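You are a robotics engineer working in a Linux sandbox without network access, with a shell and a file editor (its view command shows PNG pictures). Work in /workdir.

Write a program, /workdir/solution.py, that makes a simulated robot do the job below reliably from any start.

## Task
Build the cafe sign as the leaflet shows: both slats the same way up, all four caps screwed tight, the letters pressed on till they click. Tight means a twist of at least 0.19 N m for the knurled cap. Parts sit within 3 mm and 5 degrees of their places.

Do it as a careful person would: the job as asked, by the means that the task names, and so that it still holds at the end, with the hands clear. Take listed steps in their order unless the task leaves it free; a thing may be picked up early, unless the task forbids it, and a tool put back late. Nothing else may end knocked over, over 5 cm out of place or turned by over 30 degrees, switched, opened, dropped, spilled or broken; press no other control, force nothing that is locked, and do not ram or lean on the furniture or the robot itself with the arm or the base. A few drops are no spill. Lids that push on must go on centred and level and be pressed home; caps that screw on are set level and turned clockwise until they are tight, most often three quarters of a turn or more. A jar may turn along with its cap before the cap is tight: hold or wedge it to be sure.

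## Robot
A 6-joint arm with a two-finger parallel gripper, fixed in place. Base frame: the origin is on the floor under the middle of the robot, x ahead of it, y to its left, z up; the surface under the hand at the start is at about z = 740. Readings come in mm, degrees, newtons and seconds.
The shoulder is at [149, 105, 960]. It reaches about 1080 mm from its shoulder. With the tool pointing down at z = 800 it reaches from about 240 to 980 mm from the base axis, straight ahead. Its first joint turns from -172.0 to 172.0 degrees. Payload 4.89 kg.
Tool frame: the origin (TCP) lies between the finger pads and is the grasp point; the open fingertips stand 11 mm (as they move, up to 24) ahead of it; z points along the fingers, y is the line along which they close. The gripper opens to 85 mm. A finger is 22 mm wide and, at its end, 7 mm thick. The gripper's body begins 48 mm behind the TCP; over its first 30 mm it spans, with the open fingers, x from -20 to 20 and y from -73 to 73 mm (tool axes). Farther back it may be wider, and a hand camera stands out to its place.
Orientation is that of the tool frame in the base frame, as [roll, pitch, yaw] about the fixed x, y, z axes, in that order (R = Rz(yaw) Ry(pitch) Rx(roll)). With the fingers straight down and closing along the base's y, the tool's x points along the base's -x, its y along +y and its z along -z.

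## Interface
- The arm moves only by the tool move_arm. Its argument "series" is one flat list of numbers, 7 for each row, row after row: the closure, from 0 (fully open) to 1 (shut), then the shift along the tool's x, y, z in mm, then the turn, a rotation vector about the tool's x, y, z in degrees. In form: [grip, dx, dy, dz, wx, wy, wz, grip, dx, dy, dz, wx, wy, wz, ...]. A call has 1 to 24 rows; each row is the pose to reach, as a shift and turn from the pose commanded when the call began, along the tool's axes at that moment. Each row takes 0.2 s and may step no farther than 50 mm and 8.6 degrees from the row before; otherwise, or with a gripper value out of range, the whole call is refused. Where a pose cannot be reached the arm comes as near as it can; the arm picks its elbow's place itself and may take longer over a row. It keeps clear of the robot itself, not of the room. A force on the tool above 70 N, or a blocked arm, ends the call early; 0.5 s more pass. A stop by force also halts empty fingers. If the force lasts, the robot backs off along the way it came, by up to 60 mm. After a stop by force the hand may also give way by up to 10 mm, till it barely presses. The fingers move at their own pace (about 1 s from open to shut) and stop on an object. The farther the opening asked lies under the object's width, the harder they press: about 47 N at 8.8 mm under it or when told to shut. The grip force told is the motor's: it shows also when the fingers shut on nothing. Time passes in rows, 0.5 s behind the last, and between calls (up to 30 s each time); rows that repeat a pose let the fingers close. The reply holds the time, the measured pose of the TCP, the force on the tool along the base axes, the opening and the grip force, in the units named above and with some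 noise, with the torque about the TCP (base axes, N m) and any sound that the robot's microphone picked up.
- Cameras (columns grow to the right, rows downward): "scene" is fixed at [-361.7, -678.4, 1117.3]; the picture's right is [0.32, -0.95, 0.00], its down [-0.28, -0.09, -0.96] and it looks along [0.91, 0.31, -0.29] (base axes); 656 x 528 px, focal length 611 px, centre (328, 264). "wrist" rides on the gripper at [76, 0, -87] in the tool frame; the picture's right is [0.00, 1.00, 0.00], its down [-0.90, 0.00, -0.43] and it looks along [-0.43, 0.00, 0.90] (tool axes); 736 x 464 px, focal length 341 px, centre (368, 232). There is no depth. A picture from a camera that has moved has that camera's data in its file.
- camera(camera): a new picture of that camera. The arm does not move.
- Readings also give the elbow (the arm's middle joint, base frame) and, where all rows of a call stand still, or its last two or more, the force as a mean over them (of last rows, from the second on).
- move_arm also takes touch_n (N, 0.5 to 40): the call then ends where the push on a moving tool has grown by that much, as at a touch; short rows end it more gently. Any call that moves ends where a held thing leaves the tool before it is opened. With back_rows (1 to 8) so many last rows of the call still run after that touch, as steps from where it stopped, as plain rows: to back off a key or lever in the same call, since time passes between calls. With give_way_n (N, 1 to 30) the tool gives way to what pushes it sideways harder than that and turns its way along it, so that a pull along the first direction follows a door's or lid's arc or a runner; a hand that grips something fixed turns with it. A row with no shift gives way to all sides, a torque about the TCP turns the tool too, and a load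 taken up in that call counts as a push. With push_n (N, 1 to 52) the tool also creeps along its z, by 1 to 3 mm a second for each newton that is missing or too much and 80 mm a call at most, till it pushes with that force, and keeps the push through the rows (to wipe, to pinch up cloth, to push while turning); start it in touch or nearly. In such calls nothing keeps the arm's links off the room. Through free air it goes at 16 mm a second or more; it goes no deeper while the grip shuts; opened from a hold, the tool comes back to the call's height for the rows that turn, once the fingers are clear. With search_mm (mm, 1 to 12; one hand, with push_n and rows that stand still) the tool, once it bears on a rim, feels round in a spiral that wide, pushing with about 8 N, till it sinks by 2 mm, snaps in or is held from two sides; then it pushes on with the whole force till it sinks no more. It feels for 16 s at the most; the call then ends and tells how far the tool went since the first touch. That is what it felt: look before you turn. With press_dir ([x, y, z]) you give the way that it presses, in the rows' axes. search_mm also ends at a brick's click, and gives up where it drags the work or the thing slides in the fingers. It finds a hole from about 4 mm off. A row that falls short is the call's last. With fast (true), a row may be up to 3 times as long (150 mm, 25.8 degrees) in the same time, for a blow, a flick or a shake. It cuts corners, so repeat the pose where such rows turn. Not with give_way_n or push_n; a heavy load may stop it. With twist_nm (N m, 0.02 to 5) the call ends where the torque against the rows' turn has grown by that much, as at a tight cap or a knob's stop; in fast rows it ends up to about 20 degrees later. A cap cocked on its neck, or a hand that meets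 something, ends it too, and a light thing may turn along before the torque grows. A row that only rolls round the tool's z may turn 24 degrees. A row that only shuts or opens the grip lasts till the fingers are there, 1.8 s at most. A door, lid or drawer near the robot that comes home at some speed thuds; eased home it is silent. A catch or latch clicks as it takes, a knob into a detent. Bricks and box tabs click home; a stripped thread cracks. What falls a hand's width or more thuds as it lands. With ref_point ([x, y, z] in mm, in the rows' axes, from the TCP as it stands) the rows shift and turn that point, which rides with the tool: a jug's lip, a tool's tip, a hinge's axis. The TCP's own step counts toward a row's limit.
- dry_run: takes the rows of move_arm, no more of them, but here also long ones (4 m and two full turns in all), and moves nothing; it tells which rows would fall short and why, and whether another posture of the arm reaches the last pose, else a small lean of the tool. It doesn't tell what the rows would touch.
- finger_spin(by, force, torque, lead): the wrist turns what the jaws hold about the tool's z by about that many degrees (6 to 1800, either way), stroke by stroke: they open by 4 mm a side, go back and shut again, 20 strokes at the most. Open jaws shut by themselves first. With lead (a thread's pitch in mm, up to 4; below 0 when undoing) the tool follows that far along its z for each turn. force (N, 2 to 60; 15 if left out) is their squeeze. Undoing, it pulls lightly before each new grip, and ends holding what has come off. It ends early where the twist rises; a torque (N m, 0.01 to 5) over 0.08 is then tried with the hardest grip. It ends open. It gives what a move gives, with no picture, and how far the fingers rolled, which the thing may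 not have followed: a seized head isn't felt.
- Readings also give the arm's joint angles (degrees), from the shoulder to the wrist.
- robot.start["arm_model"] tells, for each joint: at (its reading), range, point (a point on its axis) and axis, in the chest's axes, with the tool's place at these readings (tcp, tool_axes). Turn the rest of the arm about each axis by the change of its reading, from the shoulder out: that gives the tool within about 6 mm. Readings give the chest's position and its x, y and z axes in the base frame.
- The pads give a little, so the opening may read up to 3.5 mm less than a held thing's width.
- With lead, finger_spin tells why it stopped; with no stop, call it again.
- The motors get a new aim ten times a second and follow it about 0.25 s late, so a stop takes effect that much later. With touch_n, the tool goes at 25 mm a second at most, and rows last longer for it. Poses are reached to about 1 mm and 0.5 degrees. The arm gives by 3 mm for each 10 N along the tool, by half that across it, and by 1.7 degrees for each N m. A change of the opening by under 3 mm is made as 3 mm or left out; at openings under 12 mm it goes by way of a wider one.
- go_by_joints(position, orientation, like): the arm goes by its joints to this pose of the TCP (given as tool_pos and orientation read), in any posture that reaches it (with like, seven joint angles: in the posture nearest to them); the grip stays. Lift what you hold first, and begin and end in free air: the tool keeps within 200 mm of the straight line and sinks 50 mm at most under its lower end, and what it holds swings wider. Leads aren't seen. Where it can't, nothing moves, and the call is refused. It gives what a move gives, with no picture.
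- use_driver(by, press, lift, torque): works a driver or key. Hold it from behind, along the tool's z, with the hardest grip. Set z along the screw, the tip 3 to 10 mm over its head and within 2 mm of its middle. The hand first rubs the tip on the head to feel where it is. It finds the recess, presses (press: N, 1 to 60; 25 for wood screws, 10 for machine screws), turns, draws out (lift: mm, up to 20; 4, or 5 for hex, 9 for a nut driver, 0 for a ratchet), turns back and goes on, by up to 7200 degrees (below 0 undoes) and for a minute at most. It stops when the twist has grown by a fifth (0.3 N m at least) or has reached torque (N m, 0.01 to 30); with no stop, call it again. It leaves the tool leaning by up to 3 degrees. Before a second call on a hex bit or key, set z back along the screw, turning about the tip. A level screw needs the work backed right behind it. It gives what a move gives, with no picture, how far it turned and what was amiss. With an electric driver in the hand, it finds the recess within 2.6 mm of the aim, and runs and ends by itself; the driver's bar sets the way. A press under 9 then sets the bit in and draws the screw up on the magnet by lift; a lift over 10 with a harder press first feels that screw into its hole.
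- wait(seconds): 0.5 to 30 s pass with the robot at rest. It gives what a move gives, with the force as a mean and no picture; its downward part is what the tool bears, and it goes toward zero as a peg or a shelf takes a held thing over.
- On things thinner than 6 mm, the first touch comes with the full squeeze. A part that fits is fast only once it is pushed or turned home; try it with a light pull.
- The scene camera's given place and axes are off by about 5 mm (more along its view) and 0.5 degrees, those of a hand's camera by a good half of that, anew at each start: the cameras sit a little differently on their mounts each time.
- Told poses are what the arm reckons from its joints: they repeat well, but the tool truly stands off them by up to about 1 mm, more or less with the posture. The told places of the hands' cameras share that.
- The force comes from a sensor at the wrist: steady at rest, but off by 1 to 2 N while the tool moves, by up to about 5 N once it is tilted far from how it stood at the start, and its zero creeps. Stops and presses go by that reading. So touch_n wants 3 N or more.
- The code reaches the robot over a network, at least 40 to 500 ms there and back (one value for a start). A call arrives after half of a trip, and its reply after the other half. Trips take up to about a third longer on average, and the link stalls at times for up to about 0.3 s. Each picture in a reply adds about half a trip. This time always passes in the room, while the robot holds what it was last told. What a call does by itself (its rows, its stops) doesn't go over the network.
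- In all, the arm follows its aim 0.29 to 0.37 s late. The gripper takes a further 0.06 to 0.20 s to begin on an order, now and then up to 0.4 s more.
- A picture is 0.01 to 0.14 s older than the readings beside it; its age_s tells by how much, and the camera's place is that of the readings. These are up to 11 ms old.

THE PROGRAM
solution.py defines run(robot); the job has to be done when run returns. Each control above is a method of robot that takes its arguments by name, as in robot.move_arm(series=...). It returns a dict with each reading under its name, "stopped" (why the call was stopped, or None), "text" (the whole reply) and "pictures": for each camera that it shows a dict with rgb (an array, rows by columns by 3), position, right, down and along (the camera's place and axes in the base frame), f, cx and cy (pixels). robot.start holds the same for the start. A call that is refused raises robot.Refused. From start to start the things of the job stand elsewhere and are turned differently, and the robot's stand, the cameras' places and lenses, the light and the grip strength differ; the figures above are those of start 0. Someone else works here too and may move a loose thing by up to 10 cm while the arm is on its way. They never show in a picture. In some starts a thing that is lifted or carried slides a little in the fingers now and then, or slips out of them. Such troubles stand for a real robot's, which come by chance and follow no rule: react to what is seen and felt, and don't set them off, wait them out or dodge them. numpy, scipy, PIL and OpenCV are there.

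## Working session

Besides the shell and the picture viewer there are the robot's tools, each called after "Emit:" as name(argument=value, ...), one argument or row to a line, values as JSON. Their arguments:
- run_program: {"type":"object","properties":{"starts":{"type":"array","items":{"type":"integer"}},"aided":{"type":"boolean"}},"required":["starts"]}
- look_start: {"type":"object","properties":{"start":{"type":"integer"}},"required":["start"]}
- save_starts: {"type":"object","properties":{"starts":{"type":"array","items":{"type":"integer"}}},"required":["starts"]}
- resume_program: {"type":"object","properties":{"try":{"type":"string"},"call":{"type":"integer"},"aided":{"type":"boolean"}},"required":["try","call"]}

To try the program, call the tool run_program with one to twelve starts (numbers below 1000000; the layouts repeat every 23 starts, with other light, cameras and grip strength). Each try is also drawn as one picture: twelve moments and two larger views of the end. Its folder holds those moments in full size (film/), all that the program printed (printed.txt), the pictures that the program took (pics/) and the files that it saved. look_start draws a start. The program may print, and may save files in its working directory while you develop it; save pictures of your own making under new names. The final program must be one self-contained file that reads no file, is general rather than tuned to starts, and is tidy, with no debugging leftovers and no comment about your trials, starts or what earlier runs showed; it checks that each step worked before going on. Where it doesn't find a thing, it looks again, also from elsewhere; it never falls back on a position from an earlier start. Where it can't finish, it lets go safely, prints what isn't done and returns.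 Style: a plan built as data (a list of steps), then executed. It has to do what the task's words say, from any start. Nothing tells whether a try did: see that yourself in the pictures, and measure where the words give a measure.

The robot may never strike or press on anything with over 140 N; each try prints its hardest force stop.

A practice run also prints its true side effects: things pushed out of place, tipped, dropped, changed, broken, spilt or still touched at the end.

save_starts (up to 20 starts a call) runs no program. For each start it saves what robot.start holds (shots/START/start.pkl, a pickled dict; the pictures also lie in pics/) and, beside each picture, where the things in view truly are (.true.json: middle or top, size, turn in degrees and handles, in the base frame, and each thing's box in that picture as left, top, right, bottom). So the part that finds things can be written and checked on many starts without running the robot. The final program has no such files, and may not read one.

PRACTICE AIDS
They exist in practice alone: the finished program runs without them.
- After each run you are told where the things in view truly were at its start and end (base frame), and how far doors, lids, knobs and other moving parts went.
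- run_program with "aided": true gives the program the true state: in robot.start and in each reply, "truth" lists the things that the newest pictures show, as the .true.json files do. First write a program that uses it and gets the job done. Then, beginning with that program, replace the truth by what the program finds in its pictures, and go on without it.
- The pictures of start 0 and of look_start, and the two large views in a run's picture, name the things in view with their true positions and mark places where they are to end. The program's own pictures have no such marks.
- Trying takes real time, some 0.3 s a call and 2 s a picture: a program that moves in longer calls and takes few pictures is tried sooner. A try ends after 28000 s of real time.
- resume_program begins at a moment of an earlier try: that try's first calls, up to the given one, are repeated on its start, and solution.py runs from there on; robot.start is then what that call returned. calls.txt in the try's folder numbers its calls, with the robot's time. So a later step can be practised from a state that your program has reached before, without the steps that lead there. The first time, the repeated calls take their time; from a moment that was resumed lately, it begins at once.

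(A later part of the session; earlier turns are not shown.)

```bash
cd /workdir && cat src/a_core.py
```

```text
"""Builds the cafe sign: spacers on the studs, both slats, the caps, then the letters.

Lengths are in mm and angles in degrees. Poses are 4 x 4 matrices in the base axes, with
heights counted from the table top. A part's origin is the middle of its underside.
"""
from dataclasses import dataclass, replace
from functools import lru_cache
from itertools import combinations, islice
from typing import Callable, Optional

import cv2
import numpy as np
from scipy.ndimage import gaussian_filter1d
from scipy.optimize import least_squares
from scipy.spatial import Delaunay
from scipy.spatial.transform import Rotation

TABLE_HEIGHT = 740.0


class Setback(Exception):
    """An action did not have the effect that it should have had."""


# ---------------------------------------------------------------- geometry

def shift(x=0.0, y=0.0, z=0.0):
    pose = np.eye(4)
    pose[:3, 3] = x, y, z
    return pose


def turn(x=0.0, y=0.0, z=0.0):
    pose = np.eye(4)
    pose[:3, :3] = cv2.Rodrigues(np.radians([x, y, z]))[0]
    return pose


def flat(x, y, z, yaw):
    return shift(x, y, z) @ turn(z=yaw)


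def motion(twist):
    return shift(*twist[:3]) @ turn(*twist[3:])


def twist_of(pose):
    return np.r_[pose[:3, 3], Rotation.from_matrix(pose[:3, :3]).as_rotvec(degrees=True)]


def apply(pose, points):
    return np.asarray(points, float) @ pose[:3, :3].T + pose[:3, 3]


def yaw_of(pose):
    return np.degrees(np.arctan2(pose[1, 0], pose[0, 0]))


def tilt_of(pose):
    return np.degrees(np.arccos(np.clip(pose[2, 2], -1, 1)))


def lean_of(hand):
    return 180 - tilt_of(hand)


def wrap(angle):
    return (angle + 180) % 360 - 180


def unit(vectors):
    return vectors / (norm(vectors, axis=-1, keepdims=True) + 1e-12)


def swing(source, target):
    """The shortest turn, as a rotation vector, that takes one direction to another."""
    axis = np.cross(source, target)
    return unit(axis) * np.degrees(np.arctan2(norm(axis), np.dot(source, target)))


def grid(*axes):
    return np.stack(np.meshgrid(*axes, indexing="ij"), -1).reshape(-1, len(axes)).astype(float)


def spread(span, step):
    count = int(span / step)
    return np.arange(-count, count + 1) * step


def summit(before, at, after):
    """Where the top of a peak lies, in samples from the middle one of three."""
    return np.clip((before - after) / np.minimum(before - 2 * at + after, -1e-6), -1, 1) / 2


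inv, norm = np.linalg.inv, np.linalg.norm
UP = np.array([0.0, 0.0, 1.0])
HAND_DOWN = turn(y=180)


# ---------------------------------------------------------------- shapes

def rectangle(left, right, bottom, top):
    return [(left, bottom), (right, bottom), (right, top), (left, top)]


def circle(radius, x=0.0, count=32):
    angles = np.arange(count) * 2 * np.pi / count
    return np.c_[x + radius * np.cos(angles), radius * np.sin(angles)]


def trace(loop, step):
    """Points and directions along a closed polygon."""
    loop = np.asarray(loop, float)
    points, tangents = [], []
    for a, b in zip(loop, np.roll(loop, -1, 0)):
        count = max(1, round(norm(b - a) / step))
        points.append(a + np.outer((np.arange(count) + 0.5) / count, b - a))
        tangents.append(np.tile(unit(b - a), (count, 1)))
    return np.vstack(points), np.vstack(tangents)


def at_height(points, z):
    return np.c_[points, np.full(len(points), float(z))]


@dataclass
class Edges:
    """Edge samples. The colour mix `tone` falls going outward, or dips on a drawn line."""
    points: np.ndarray
    tangents: np.ndarray
    outward: np.ndarray
    tone: Optional[tuple]
    line: bool = False

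    @classmethod
    def along(cls, loops, z, tone, step=2.5, line=False):
        points, tangents = (np.vstack(v) for v in zip(*(trace(loop, step) for loop in loops)))
        tangents = at_height(tangents, 0)
        return cls(at_height(points, z), tangents, np.cross(tangents, UP), tone, line)

    def only(self, keep):
        return Edges(self.points[keep], self.tangents[keep], self.outward[keep], self.tone, self.line)


class Prism:
    """An upright solid: a counter-clockwise outline, clockwise holes, marks on top, bores underneath."""

    def __init__(self, name, loops, height, tone, step, marks=(), bores=()):
        self.loops = [np.asarray(loop, float) for loop in loops]
        self.name, self.height, self.tone, self.step, self.marks = name, height, tone, step, marks
        self.bores = at_height(np.reshape(bores, (-1, 2)), 0)
        self.half = abs(self.loops[0]).max(0)
        self.radius = norm(self.loops[0], axis=1).max()
        self.round = self.radius < self.half.min() + 0.1
        self.small = self.radius < 30
        self.rim = Edges.along(self.loops, 0, tone, step)
        self.corners = np.vstack([at_height(self.loops[0], z) for z in (0, height)])
        self.footprint = np.zeros((self.half * 8 + 9).astype(int)[::-1], np.uint8)
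        cv2.fillPoly(self.footprint, [self.cell(loop) for loop in self.loops], 1)
        self.footprint = cv2.erode(self.footprint, np.ones((3, 3)))

    def cell(self, points):
        return np.round((np.clip(points, -self.half - 1, self.half + 1) + self.half + 1) * 4).astype(np.int32)

    def holds(self, points):
        """Which points lie over or under the solid."""
        cells = self.cell(points[..., :2])
        return self.footprint[cells[..., 1], cells[..., 0]] > 0

    def distance(self, points):
        """How far the points are from the box or cylinder round the solid; below zero inside."""
        over = abs(points - UP * self.height / 2) - np.r_[self.half, self.height / 2]
        if self.round:
            over = np.stack([norm(points[..., :2], axis=-1) - self.radius, over[..., 2]], -1)
        return norm(np.maximum(over, 0), axis=-1) + np.minimum(over.max(-1), 0)

    def blocks(self, points, eye, behind=False):
        """Which sight lines cross the solid on their way to the points (or anywhere at all)."""
        rays = points - eye
        rays[abs(rays) < 1e-6] = 1e-6
        low, high = (np.r_[-self.half, 0.2] - eye) / rays, (np.r_[self.half, self.height - 0.2] - eye) / rays
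        enter, leave = np.minimum(low, high).max(1), np.maximum(low, high).min(1)
        leave = leave if behind else np.minimum(leave, 1)
        hit = (enter < leave) & (leave > 0)
        if hit.any():
            hit[hit] = self.holds(eye + np.linspace(enter[hit], leave[hit], 14)[..., None] * rays[hit]).any(0)
        return hit

    def outline(self, eye):
        """The edges that stand against the background for an eye at this place."""
        rim = self.rim
        facing = ((eye - rim.points) * rim.outward).sum(1) > 0
        top, bottom = facing != (eye[2] > self.height), facing != (eye[2] < 0)
        points = [rim.points[top] + UP * self.height, rim.points[bottom]]
        tangents = [rim.tangents[top], rim.tangents[bottom]]
        outward = [rim.outward[top] + UP, rim.outward[bottom] - UP]
        levels = np.arange(self.step / 2, self.height, self.step)
        for loop in self.loops:
            normals = unit(np.roll(loop, -1, 0) - loop)[:, ::-1] * [1, -1]
            front = ((eye[:2] - loop) * normals).sum(1) > 0
            for i in np.flatnonzero(front != np.roll(front, 1)):
                points.append(np.r_[loop[i], 0] + np.outer(levels, UP))
                tangents.append(np.tile(UP, (len(levels), 1)))
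                outward.append(np.tile(np.r_[normals[i] + normals[i - 1], 0], (len(levels), 1)))
        points, tangents, outward = np.vstack(points), np.vstack(tangents), np.vstack(outward)
        across = unit(np.cross(tangents, points - eye))
        across *= np.sign((across * outward).sum(1))[:, None]
        free = ~self.blocks(points + 0.8 * across, eye, behind=True)
        return Edges(points, tangents, across, self.tone).only(free)

    def edges(self, eye, up):
        return [*([self.outline(eye)] if self.tone else ()), *(self.marks if eye[2] > self.height else ())]

    def support(self, matched, normals):
        return matched.mean()


class Knurled(Prism):
    """A polished, knurled cylinder with a bevel round its top. Only what mirrors the ceiling stands out."""

    def __init__(self, name, radius, height, bevel):
        top = Edges.along([circle(radius - bevel, count=48)], height, None)
        super().__init__(name, [circle(radius)], height, None, 2, [top], [(0, 0)])
        self.foot = Edges.along([circle(radius - 0.2, count=48)], 0, None)

    def edges(self, eye, up):
        if abs(up[2]) > 0.8:
            return self.marks if up[2] > 0 else [self.foot]
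        arc = self.foot.only(self.foot.outward @ unit((up + unit(eye)) * [1, 1, 0]) > 0.5)
        axis = np.tile(UP, (len(arc.points), 1))
        return [Edges(arc.points, arc.tangents, -axis, METAL),
                Edges(arc.points + (self.height - 0.6) * UP, arc.tangents, axis, METAL),
                *(Edges(arc.points + z * UP, axis, arc.tangents, None) for z in (4, self.height - 5))]


ORANGE, BROWN, GREEN = (1, -1.1, 0), (1.6, -2, 0), (-1, 0.8, 0)
DARK, PALE, INK, METAL = (-0.7, -0.3, 0), (0, 0, 1), (0.6, 0.3, 0.1), (-1, 0, 1.1)

LETTER_LOOPS = {
    "C": [[(-16, -15), (-11, -20), (16, -20), (16, -11), (-6, -11), (-6, 11), (16, 11), (16, 20),
           (-11, 20), (-16, 15)]],
    "A": [[(-16, -20), (-6, -20), (-6, -10), (6, -10), (6, -20), (16, -20), (16, 14), (10, 20),
           (-10, 20), (-16, 14)], rectangle(-6, 6, -2, 11)[::-1]],
    "F": [[(-16, -20), (-6, -20), (-6, -5), (10, -5), (10, 3.5), (-6, 3.5), (-6, 11), (16, 11),
           (16, 20), (-16, 20)]],
    "E": [[(-16, -20), (16, -20), (16, -11), (-6, -11), (-6, -4), (11, -4), (11, 4), (-6, 4),
           (-6, 11), (16, 11), (16, 20), (-16, 20)]],
}
LETTER_X = {"C": -75, "A": -25, "F": 25, "E": 75}
LETTER_PINS = {"C": [(-10.5, -7), (10.5, 15.5)], "A": [(-11, -14), (11, 8)],
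               "F": [(-11, -13.5), (9.5, 15.5)], "E": [(-11.5, 13), (8.5, -15.5)]}
ARROW_LOOPS = [
    [(25, -6.25), (75, -6.25), (75, -18), (108.5, 0), (75, 18), (75, 6.25), (25, 6.25)],
    [(-104.5, -11.7), (-99.5, -11.7), (-99.5, -1.5), (-89.5, -1.5), (-89.5, -11.7), (-84.5, -11.7),
     (-84.5, 11.7), (-89.5, 11.7), (-89.5, 2.5), (-99.5, 2.5), (-99.5, 11.7), (-104.5, 11.7)],
    *([(x, -11.7), (x + 17.4, -11.7), (x + 17.4, -7.8), (x + 5, -7.8), (x + 5, 11.7), (x, 11.7)]
      for x in (-55.9, -35.3)),
]
STUD_X, STUD_Y = 135.0, 40.0
SLAT_LOOP = rectangle(-155, 155, -26, 26)
SLAT_HOLES = [circle(3.5, x, 16)[::-1] for x in (-STUD_X, STUD_X)]

BOARD = Prism("board", [rectangle(-174.6, 174.6, -84.6, 84.6)], 18, BROWN, 4)
STUD = Prism("stud", [circle(3)], 34, METAL, 1.5)
SPACER = Prism("spacer", [circle(9.42)], 20, DARK, 2, [Edges.along([circle(3.4, count=16)], 20, DARK)])
CAP = Knurled("cap", 12.5, 16, 1.78)
LETTERS = {name: Prism(f"letter {name}", loops, 15, ORANGE, 2, bores=LETTER_PINS[name])
           for name, loops in LETTER_LOOPS.items()}
WHITE_SLAT = Prism("white slat", [SLAT_LOOP], 5, PALE, 4, [
    Edges.along(SLAT_HOLES, 5, INK),
    Edges.along([np.add(LETTER_LOOPS[name][0], (x, 0)) for name, x in LETTER_X.items()], 5, INK, line=True)])
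TEAL_SLAT = Prism("teal slat", [SLAT_LOOP], 5, GREEN, 4, [Edges.along(ARROW_LOOPS, 5, INK)])
LEAFLET = Prism("leaflet", [rectangle(-215, 215, -150, 150)], 120, PALE, 20)
LEAFLET_PAGE = Prism("page", [rectangle(-210, 210, -148.5, 148.5)], 1, PALE, 10)
RACK = Prism("rack", [rectangle(-130, 130, -98, 98)], 16, BROWN, 20)
RAIL = Prism("rail", [rectangle(-6, 6, -80, 80)], 16, BROWN, 20)


@dataclass(eq=False)
class Thing:
    """A shape at a pose. `support` is how well a picture bore it out, `blur` that picture's mm per pixel."""
    shape: Prism
    pose: np.ndarray
    support: float = 1.0
    blur: float = 0.0

    @property
    def place(self):
        return self.pose[:3, 3]

    @property
    def middle(self):
        return apply(self.pose, UP * self.shape.height / 2)

    @property
    def standing(self):
        """Whether it is the right way up on the table itself."""
        return tilt_of(self.pose) < 1 and abs(self.place[2]) < 0.5

    def distance(self, points):
        return self.shape.distance(apply(inv(self.pose), points))


class Stack:
    """Things on top of each other that count as one shape. They are all turned the same way."""
    round = False

    def __init__(self, members):
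        self.members = members
        self.height = max(member.place[2] + member.shape.height for member in members)

    def edges(self, eye, up):
        for member in self.members:
            for edges in member.shape.edges(eye - member.place, up):
                edges = replace(edges, points=edges.points + member.place)
                for upper in self.members:
                    for aside in (-4, 4) if upper.place[2] > member.place[2] else ():
                        beside = edges.points + aside * edges.outward
                        edges = edges.only(~upper.shape.blocks(beside - upper.place, eye - upper.place))
                if len(edges.points):
                    yield edges

    def support(self, matched, normals):
        """The share of matched edges in the direction that has the lowest: long edges alone fix no place."""
        weights = (normals @ circle(1).T) ** 8
        return ((matched @ weights + 5) / (weights.sum(0) + 5)).min()


# ---------------------------------------------------------------- the hand's shape

def tip_reach(width):
    """How far the fingertips stand ahead of the TCP at this opening."""
    return np.interp(width, [0, 17, 25, 38, 51, 68, 85], [24.2, 24.4, 23.9, 22.7, 20.8, 16.8, 11])


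def finger_boxes(width):
    """Pads, pad holders, links and palm as (low corner, high corner) in the tool frame."""
    tip, inner = tip_reach(width), width / 2
    boxes = [((-11, inner, tip - 38), (11, inner + 7, tip)),
             ((-9, inner + 3, tip - 50), (9, inner + 13, tip - 17)),
             ((-18, inner + 2, -60), (18, 60 + 0.15 * width, tip - 42)),
             ((-20, 0, -60), (20, 40, -48))]
    return [np.multiply(box, (1, side, 1)) for box in boxes for side in (1, -1)]


@lru_cache
def hand_points(width):
    """Points all over the fingers, the gripper's body, the camera and the wrist, in the tool frame."""
    boxes = [*finger_boxes(width), ((-38, -60, -150), (38, 60, -60)), ((40, -35, -130), (112, 35, -68)),
             ((-55, -55, -310), (55, 55, -180))]
    return np.vstack([grid(*np.linspace(low, high, 4).T) for low, high in boxes])


# ---------------------------------------------------------------- pictures

class View:
    """A picture with its camera's pose and the part of it that the fingers leave free."""

    def __init__(self, picture, mount=np.eye(4), gain=1.0, tool=None, width=85.0):
        self.rgb = (picture["rgb"] * gain).astype(np.float32)
        self.focal, self.centre = picture["f"], np.array([picture["cx"], picture["cy"]]) - 0.5
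        self.told = shift(*(np.subtract(picture["position"], UP * TABLE_HEIGHT) if tool is None else tool[:3, 3]))
        self.told[:3, :3] = np.c_[picture["right"], picture["down"], picture["along"]]
        self.pose, self.tool = self.told @ mount, tool
        self.free = np.zeros(self.rgb.shape[:2], np.float32)
        self.free[4:-4, 4:-4] = 1
        if tool is not None:
            for box in finger_boxes(width + 2):
                self.blank(self.free, apply(tool, grid(*box.T)))

    @property
    def eye(self):
        return self.pose[:3, 3]

    def project(self, points):
        local = apply(inv(self.pose), points)
        return local[..., :2] / np.maximum(local[..., 2:], 1) * self.focal + self.centre

    def on_level(self, pixels, z):
        rays = at_height((np.atleast_2d(pixels) - self.centre) / self.focal, 1) @ self.pose[:3, :3].T
        return self.eye + rays * ((z - self.eye[2]) / np.minimum(rays[:, 2:], -1e-3))

    def shows(self, points):
        return sample(self.free, self.project(points)) > 0.99

    def blank(self, mask, corners):
        cv2.fillConvexPoly(mask, cv2.convexHull(np.round(self.project(corners)).astype(np.int32)), 0)

    def colours(self, points, covers=()):
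        """The colours at a lattice of points, and which of the points are in plain sight."""
        free, pixels = self.free.copy(), self.project(points)
        for cover in covers:
            self.blank(free, apply(cover.pose, cover.shape.corners))
        return sample(self.rgb, pixels), sample(free, pixels) > 0.99

    def normals(self, edges, pose):
        """Where edge samples lie in the picture, and which way is out there."""
        pixels, ahead, outside = self.project(apply(pose, edges.points + 0.1 * np.array(
            [0 * edges.points, edges.tangents, edges.outward])))
        normals = unit(ahead - pixels)[:, ::-1] * [1, -1]
        return pixels, normals * np.where(((outside - pixels) * normals).sum(1) < 0, -1, 1)[:, None]

    def visible(self, shape, pose, covers=()):
        """The shape's edge samples that neither the fingers nor other things hide."""
        for edges in shape.edges(apply(inv(pose), self.eye), pose[2, :3]):
            keep = self.shows(apply(pose, edges.points))
            for cover in covers:
                beside = apply(inv(cover.pose) @ pose, edges.points + 0.5 * edges.outward + 0.3 * UP)
                keep &= ~cover.shape.blocks(beside, apply(inv(cover.pose), self.eye))
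            if keep.any():
                yield edges.only(keep)

    def match(self, edges, pose, reach):
        """The nearest strong edge across each sample: its pixel, its normal, whether there is one."""
        pixels, normals = self.normals(edges, pose)
        steps = spread(reach + 3, 0.25)
        lines = pixels[:, None] + steps[:, None] * normals[:, None]
        sideways = (normals[:, ::-1] * [1, -1])[:, None]
        colours = np.mean([sample(self.rgb, lines + k * sideways) for k in (-1.5, -0.5, 0.5, 1.5)], 0)
        if edges.line:
            strength = 16 * gaussian_filter1d(colours @ edges.tone, 3, axis=1, order=2)
        elif edges.tone is None:
            strength = 4 * abs(gaussian_filter1d(colours, 3, axis=1, order=1)).max(2)
        else:
            strength = -4 * gaussian_filter1d(colours @ edges.tone, 3, axis=1, order=1)
        left, middle, right = strength[:, :-2], strength[:, 1:-1], strength[:, 2:]
        nearness = np.exp(-0.8 * (steps[1:-1] / reach) ** 2) * (abs(steps[1:-1]) <= reach)
        merit = middle * nearness * (middle >= left) * (middle > right)
        innermost = merit > np.maximum(2, 0.3 * merit.max(1, keepdims=True))
        rows, peak = np.arange(len(pixels)), (merit if edges.tone else innermost).argmax(1)
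        offset = steps[peak + 1] + 0.25 * summit(left[rows, peak], middle[rows, peak], right[rows, peak])
        return pixels + offset[:, None] * normals, normals, merit[rows, peak] > 2


def sample(image, pixels):
    rows = np.clip(pixels, -9, 9999).astype(np.float32).reshape(-1, pixels.shape[-2], 2)
    values = cv2.remap(image, rows, None, cv2.INTER_LINEAR, borderMode=cv2.BORDER_REPLICATE)
    return values.reshape(pixels.shape[:-1] + image.shape[2:])


SLIDING, TUMBLING = (5, 5, 0, 0, 0, 5), (5, 5, 10, 3, 5, 5)


def fit(views, shape, pose, slack=SLIDING, covers=(), reaches=(4, 2.5, 1.5)):
    """Settles a shape on the edges in the views; `slack` is how far it may move along its six axes."""
    slack, start, amount = np.multiply(slack, [1, 1, 1, 1, 1, not shape.round]), pose, np.zeros(6)
    ray, focal = views[0].eye - pose[:3, 3], views[0].focal
    blur, leeway = ray @ ray / abs(ray[2]) / focal, max(1.0, 0.7 * focal / abs(ray[2] - shape.height))
    cameras = np.array([inv(view.pose) for view in views])
    for reach in np.add(reaches, leeway - 1):
        matches = [(np.full(len(edges.points), i), edges.points, *view.match(edges, pose, reach))
                   for i, view in enumerate(views) for edges in view.visible(shape, pose, covers)]
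        if sum(found.sum() for *_, found in matches) < 10:
            return Thing(shape, pose, 0.0, blur)
        which, points, pixels, normals, found = (np.concatenate(v) for v in zip(*matches))

        def misses(value):
            local = np.einsum("nij,nj->ni", cameras[which], at_height(apply(start @ motion(value * slack), points), 1))
            return ((local[:, :2] / local[:, 2:3] * focal + views[0].centre - pixels) * normals).sum(1)

        for _ in range(4):
            miss = misses(amount)
            slope = np.stack([misses(amount + 1e-3 * axis) - miss for axis in np.eye(6)], 1) * 1e3
            weighted = slope.T * found / (1 + (miss / (0.3 * reach)) ** 2)
            amount -= np.linalg.solve(weighted @ slope + np.eye(6), weighted @ miss + amount)
        pose = start @ motion(amount * slack)
    return Thing(shape, pose, shape.support(found & (abs(misses(amount)) < reach - 0.5), normals), blur)


def best(things):
    return max(things, key=lambda thing: thing.support)
```

```bash
cd /workdir && cat src/a_see.py
```

```text
# ---------------------------------------------------------------- finding things

TABLE_COLOUR = np.array([150.0, 130.0, 97.0])
WIDE = (7, 4, 2.5, 1.5)


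def hues(rgb):
    """Redness, blueness and brightness; the table top has none of them."""
    red, green, blue = np.moveaxis(np.log(rgb / TABLE_COLOUR + 0.1).astype(np.float32), -1, 0)
    return red - green, blue - red, green


def lattice(centre, half, step):
    axis = spread(half, step)
    return (at_height(grid(axis, axis), 0) + centre).reshape(len(axis), len(axis), 3)


def disc(radius, step):
    return (norm(lattice(0, radius, step), axis=2) <= radius).astype(np.uint8)


def average(image, kernel):
    return cv2.filter2D(image.astype(np.float32), -1, kernel / kernel.sum())


COLOURED = {
    BOARD: lambda red, blue, light: (red > 0.06) & (blue < -0.08) & (light > -0.9),
    TEAL_SLAT: lambda red, blue, light: red < -0.3,
    WHITE_SLAT: lambda red, blue, light: (blue > 0.17) & (red > -0.3) & (light > 0),
    LEAFLET: lambda red, blue, light: (blue > 0.12) & (light > -0.3),
    SPACER: lambda red, blue, light: (blue > 0.1) & (red > -0.25) & (light < -0.45),
    CAP: lambda red, blue, light: (blue > 0.15) & (red > -0.35) & (red < 0.05),
    **dict.fromkeys(LETTERS.values(), lambda red, blue, light: red + 0.4 * np.minimum(blue + 0.3, 0.4).clip(0) > 0.33),
}


def wood_share(views, place):
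    """How much of what the views show round this place has the colour of wood."""
    looks = [view.colours(lattice(place, 100, 10)) for view in views]
    return sum((seen & (hues(rgb)[1] < 0.1)).sum() for rgb, seen in looks) / (1 + sum(seen.sum() for _, seen in looks))


def spot_large(views, shape, centre, half, level=0.0, covers=()):
    """Roughly where a patch of the shape's size and colour lies, or None. Of the leaflet, its foot."""
    points = lattice(np.r_[centre[:2], 0 if shape is LEAFLET else level + shape.height], half, 4)
    votes, counts = 0, 0
    for view in views:
        rgb, seen = view.colours(points, covers)
        seen &= norm(points - view.eye, axis=2) < 2.2 * view.eye[2]
        votes, counts = votes + seen * (2.0 * COLOURED[shape](*hues(rgb)) - 1), counts + seen
    votes = (votes / np.maximum(counts, 1)).astype(np.float32)
    found = []
    for yaw in np.degrees(np.arctan2(-centre[0], centre[1])) + spread(70 if shape is LEAFLET else 90, 2):
        x, y, _ = np.moveaxis(apply(turn(z=-yaw), lattice(0, shape.radius + 20, 4)), 2, 0)
        if shape is LEAFLET:
            over = np.where(y < 40, np.maximum(abs(x) - 210, -y), np.inf)
        else:
            over = np.maximum(abs(x) - shape.half[0], abs(y) - shape.half[1])
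        inside, border = over < 0, ((over > 0) & (over < 14)) * np.where(abs(x) > shape.half[0] - 5, 3, 1)
        score = cv2.filter2D(votes, -1, inside / inside.sum() - border / border.sum(), borderType=cv2.BORDER_CONSTANT)
        found.append((score.max(), *points.reshape(-1, 3)[score.argmax(), :2], yaw))
    score, x, y, yaw = max(found)
    log('spot', shape.name, score)  #DBG
    return flat(x, y, level, yaw) if score > 1 else None


def fit_large(views, shape, pose, slack=SLIDING, covers=()):
    """Fits the board, or a slat whichever way round it lies, in the view that shows it best."""
    rim = apply(pose, shape.rim.points)
    view = max(views, key=lambda view: view.shows(rim).mean() - norm(view.eye - pose[:3, 3]) / 2000)
    rough = fit([view], shape, pose, slack, covers, (10, 6) if slack is SLIDING else (16, 10, 6)).pose
    return best(fit([view], shape, rough @ turn(z=yaw), slack, covers) for yaw in ((0, 180) if shape.marks else (0,)))


def find_leaflet(views, near):
    """The leaning leaflet, as a box that takes in its stand; in a list, which is empty if none is seen."""
    foot = spot_large(views, LEAFLET, near, 600)
    if foot is None:
        return []
    rough = foot @ turn(x=63) @ shift(y=150)
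    page = best(fit(views, LEAFLET_PAGE, rough @ shift(x), (10, 2, 3, 0.3, 1, 1), reaches=(10, 6, 3))
                for x in spread(75, 15))
    log('leaflet', twist_of(inv(rough) @ page.pose), page.support)  #DBG
    return [Thing(LEAFLET, (page.pose if page.support > 0.5 else rough) @ shift(z=-LEAFLET.height))]


def racks_under(slats):
    """The rack that these raised slats lie on, and its rails."""
    if not slats:
        return []
    yaws = np.array([yaw_of(slat.pose) for slat in slats])
    x, y, _ = np.mean([slat.place for slat in slats], 0)
    pose = flat(x, y, 0, yaws[0] + np.mean(wrap(2 * (yaws - yaws[0]))) / 2)
    return [Thing(RACK, pose), Thing(RAIL, pose @ shift(-92)), Thing(RAIL, pose @ shift(92))]


def read_letter(view, place):
    """Tells which letter lies about there, and how: its top, its walls and the ground differ in colour."""
    points, shifts = lattice(0, 36, 1.5).reshape(-1, 3), lattice(0, 9, 1.5).reshape(-1, 3)
    points = points[norm(points, axis=1) < 36]
    top = place + 15 * UP
    rgb, seen = view.colours(top + shifts[:, None] + points)
    red, _, light = hues(rgb)
    features = np.stack([np.clip(red, 0.1, 0.35) * 4, light], 1) * seen[:, None]
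    features -= features.mean(2, keepdims=True)
    drop = (view.eye - top) * [1, 1, 0] * 15 / (view.eye - place)[2]
    layers = points + np.linspace(0.5, -0.5, 4)[:, None, None] * drop
    guesses, regions = [], []
    for yaw in range(0, 360, 6):
        local = apply(turn(z=-yaw), layers)
        for shape in LETTERS.values():
            solid = shape.holds(local)
            guesses.append((shape, yaw))
            regions += [solid[0], solid.any(0) & ~solid[0], ~solid.any(0)]
    regions = np.array(regions, np.float32)
    sums = (features.reshape(-1, len(points)) @ regions.T).reshape(len(shifts), 2, -1)
    explained = (sums ** 2 / (regions.sum(1) + 1)).reshape(len(shifts), 2, -1, 3).sum((1, 3))
    where, which = np.unravel_index(explained.argmax(), explained.shape)
    shape, yaw = guesses[which]
    return fit([view], shape, flat(*place + shifts[where] - drop / 2, yaw))


def find_blobs(view, covers):
    """Patches on the table of the size and colour of a small part: the shapes that each may be, and its top."""
    points = lattice(view.on_level(view.centre * [1, 0.6], 15)[0], 1.3 * view.eye[2], 2)
    rgb, seen = view.colours(points, covers)
    red, blue, light = (hue * seen for hue in hues(rgb))
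    ring = disc(40, 2) - np.pad(disc(30, 2), 5)
    wooden = average(seen & (blue < 0.1) & (light > -0.9), ring) > 0.45 * average(seen, ring)
    for shapes, hue, radius, least in ((list(LETTERS.values()), red, 20, 0.13), ([SPACER], blue - light, 8, 0.55),
                                       ([CAP], blue.clip(0), 10, 0.22)):
        ground = cv2.morphologyEx(cv2.blur(hue, (3, 3)), cv2.MORPH_OPEN, disc(30, 2))
        blobs = average(hue - ground, disc(radius, 2))
        for top in points[(blobs >= cv2.dilate(blobs, disc(radius + 8, 2))) & (blobs > least) & wooden & seen]:
            yield shapes, top


def find_small(view, covers):
    """The spacers, caps and letters that stand on the table."""
    things = []
    for (shape, *_), top in find_blobs(view, covers):
        places = [view.on_level(view.project(top), z)[0] - z * UP for z in (15, 10, 5)]
        if shape.round:
            thing = best(fit([view], shape, shift(*place), reaches=WIDE) for place in places)
        else:
            thing = read_letter(view, places[0])
        if (thing.support > (0.65 if shape.round else 0.45) and thing.blur < 2.2
                and all(other.distance(thing.place) > 5 for other in things)
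                and view.shows(apply(thing.pose, thing.shape.corners)).mean() > 0.85):
            things.append(thing)
    return things


# ---------------------------------------------------------------- finding a part that has fallen

def edge_field(view, tone):
    """For each pixel the direction of the edge near it, as a doubled angle, weighted by how plain it is."""
    image = cv2.GaussianBlur(view.rgb @ np.float32(tone) if tone else view.rgb, (0, 0), 1)
    down, right = np.gradient(np.atleast_3d(image), axis=(0, 1))
    field = ((right + 1j * down) ** 2).mean(2)
    field *= view.free / (abs(field) + 9)
    return cv2.GaussianBlur(np.dstack([field.real, field.imag]).astype(np.float32), (0, 0), 2)


def bore_depth(views, part):
    """How much darker than their surroundings the part's bores look, in the views that face its underside."""
    depths, ring = [], at_height(circle(4.8 if part.shape.round else 3.2, count=12), 0)
    for view in views:
        for bore in part.shape.bores if unit(apply(inv(part.pose), view.eye))[2] < -0.2 else ():
            rgb, seen = view.colours(apply(part.pose, bore + np.array([0.25 * ring, ring])))
            if seen.all():
                inside, outside = np.log(rgb[..., 0] + 10)
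                depths.append(np.percentile(outside, 30) - np.percentile(inside, 30))
    return np.clip(depths, 0, 0.5)


def lies_firm(part, covers):
    """Whether the part lies level, on the table or on top of one of these things."""
    corners = apply(part.pose, part.shape.corners)
    feet = corners[corners[:, 2] < corners[:, 2].min() + 2]
    room = min(feet[:, 2].min(), *(cover.distance(feet).min() for cover in covers))
    return room < 4 and not 10 < tilt_of(part.pose) % 90 < 80


def stances(shape, aslant):
    """Turns about the shape's middle that put one of its faces on top, or one of its edges or corners."""
    tops = [top for top in grid(*[(-1, 0, 1)] * 3) if top.any() and (abs(top).sum() > 1) == aslant]
    for top in tops:
        if not shape.round or top[1] == 0 <= top[0]:
            tip = turn(*swing(top, UP)) if top[:2].any() else turn(y=90 - 90 * top[2])
            for yaw in range(0, 360, 360 if shape.round and top[0] == 0 else 15):
                yield turn(z=yaw) @ tip @ shift(z=-shape.height / 2)


def likely_spots(views, shape, place, covers):
    """Where round this place the middle of a small part can be, going by its colour; and which views see there."""
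    spots = grid(place[0] + spread(60, 3), place[1] + spread(60, 3), np.arange(7, 66, 3))
    room = np.min([cover.distance(spots) for cover in covers], 0)
    spots = spots[(room > 6) & (np.minimum(room, spots[:, 2]) < shape.radius + 4)]
    votes, sights = 0, []
    for view in views:
        tops = spots + 5 * UP
        hidden = [cover.shape.blocks(apply(inv(cover.pose), tops), apply(inv(cover.pose), view.eye)) for cover in covers]
        colour = cv2.GaussianBlur(COLOURED[shape](*hues(view.rgb)) * view.free, (0, 0), 0.8 * shape.radius)
        sights.append(view.shows(tops) & ~np.any(hidden, 0))
        votes = votes + sights[-1] * sample(colour, view.project(tops))
    votes = votes / (np.sum(sights, 0) + 1)
    likely = votes > max(0.08, 0.55 * votes.max(initial=0))
    return spots[likely], np.array(sights)[:, likely]


def find_fallen(views, shape, place, covers):
    """A small part near this place, however it lies; or None. Its colour tells where, its edges how."""
    spots, sights = likely_spots(views, shape, place, covers)
    fields, found = [edge_field(view, shape.tone) for view in views], []
    for aslant in (False, True) if len(spots) else ():
        guesses = []
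        for stance in stances(shape, aslant):
            pose, score, count = shift(*spots.mean(0)) @ stance, 0, 10
            for view, field, sight in zip(views, fields, sights):
                for edges in shape.edges(apply(inv(pose), view.eye), pose[2, :3]):
                    edges = edges.only(slice(None, None, 2))
                    normals = view.normals(edges, pose)[1] @ [1, 1j]
                    values = sample(field, view.project(spots + apply(stance, edges.points)[:, None])) @ [1, 1j]
                    score, count = score + sight * (normals ** -2 @ values).real, count + sight * len(normals)
            score = score / count
            guesses.append(Thing(shape, shift(*spots[score.argmax()]) @ stance, score.max()))
        for guess in sorted(guesses, key=lambda guess: -guess.support)[:8]:
            part = fit(views, shape, guess.pose, (1, 1, 1, 3, 3, 3), covers, WIDE[1:] if shape.round else WIDE)
            depths = bore_depth(views, part)
            part.support += 0.5 * (depths - 0.15).sum() / (len(depths) + 1) - 0.15 * (not lies_firm(part, covers))
            found.append(part)
        if best(found).support > 0.75:
            break
    return best(found) if found and best(found).support > 0.62 else None


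# ---------------------------------------------------------------- the wrist camera's true seat

def match_grain(views, spot, covers, reach):
    """Specks of the table top that two views show: those views, both pixels, and how sharp the match is."""
    step, patch = 0.8, 12
    points, maps = lattice(spot, 200, step), []
    for view in views:
        rgb, seen = view.colours(points, covers)
        light = hues(rgb)[2]
        grain = cv2.GaussianBlur(light, (0, 0), 1.3) - cv2.GaussianBlur(light, (0, 0), 5)
        maps.append((grain, cv2.erode(seen.astype(np.uint8), np.ones((2 * (patch + reach) + 9,) * 2), borderValue=0)))
    for (a, (grain, seen)), (b, (other, also)) in combinations(enumerate(maps), 2):
        specks = cv2.goodFeaturesToTrack(grain, 60, 0.001, 14, mask=seen & also, blockSize=9)
        for j, i in () if specks is None else specks[:, 0].astype(int):
            score = cv2.matchTemplate(*(image[i - r:i + r + 1, j - r:j + r + 1] for image, r in
                                        ((other, patch + reach), (grain, patch))), cv2.TM_CCOEFF_NORMED)
            u, v = np.unravel_index(score.argmax(), score.shape)
            if score[u, v] < 0.85 or min(u, v) == 0 or max(u, v) == 2 * reach:
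                continue
            slope = np.array(np.gradient(score[u - 1:u + 2, v - 1:v + 2], edge_order=2))
            bend, axes = np.linalg.eigh(-np.array(np.gradient(slope, axis=(1, 2)))[..., 1, 1])
            if bend[0] > 0.004:
                moved = np.r_[[u - reach, v - reach] + axes @ (slope[:, 1, 1] @ axes / bend), 0] * step
                yield ((a, b), (views[a].project(points[i, j]), views[b].project(points[i, j] + moved)),
                       axes * np.sqrt(bend / (1.02 - score[u, v])))


def calibrate(views, mount, spot, covers):
    """The camera's mount and the table's level that make all views agree about the table top."""
    told, answer = np.array([view.told for view in views]), np.zeros(7)
    for reach in (16, 4):
        specks = list(match_grain(views, spot + answer[6] * UP, covers, reach))
        if len(specks) < 40:
            raise Setback("the table top shows too little grain to calibrate the camera on")
        pairs, pixels, weights = map(np.array, zip(*specks))
        rays = np.dstack([(pixels - views[0].centre) / views[0].focal, np.ones(pairs.shape)])

        def misses(values):
            cameras = (told @ mount @ motion(values[:6]))[pairs]
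            eyes, ways = cameras[..., :3, 3], np.einsum("nvij,nvj->nvi", cameras[..., :3, :3], rays)
            hits = eyes + ways * (values[6] - eyes[..., 2:]) / ways[..., 2:]
            apart = 200 * (hits[:, 0, :2] - hits[:, 1, :2]) / (eyes - hits)[..., 2:].mean(1)
            return np.einsum("ni,nij->nj", apart, weights).ravel()

        for scale in (2.0, 0.25):
            answer = least_squares(misses, answer, loss="cauchy", f_scale=scale).x
        for view in views:
            view.pose = view.told @ mount @ motion(answer[:6])
        log('cal', len(specks), answer, np.median(abs(misses(answer))))  #DBG
    if np.median(abs(misses(answer))) > 0.5:
        raise Setback("the views of the table top do not agree")
    return mount @ motion(answer[:6]), answer[6]
```

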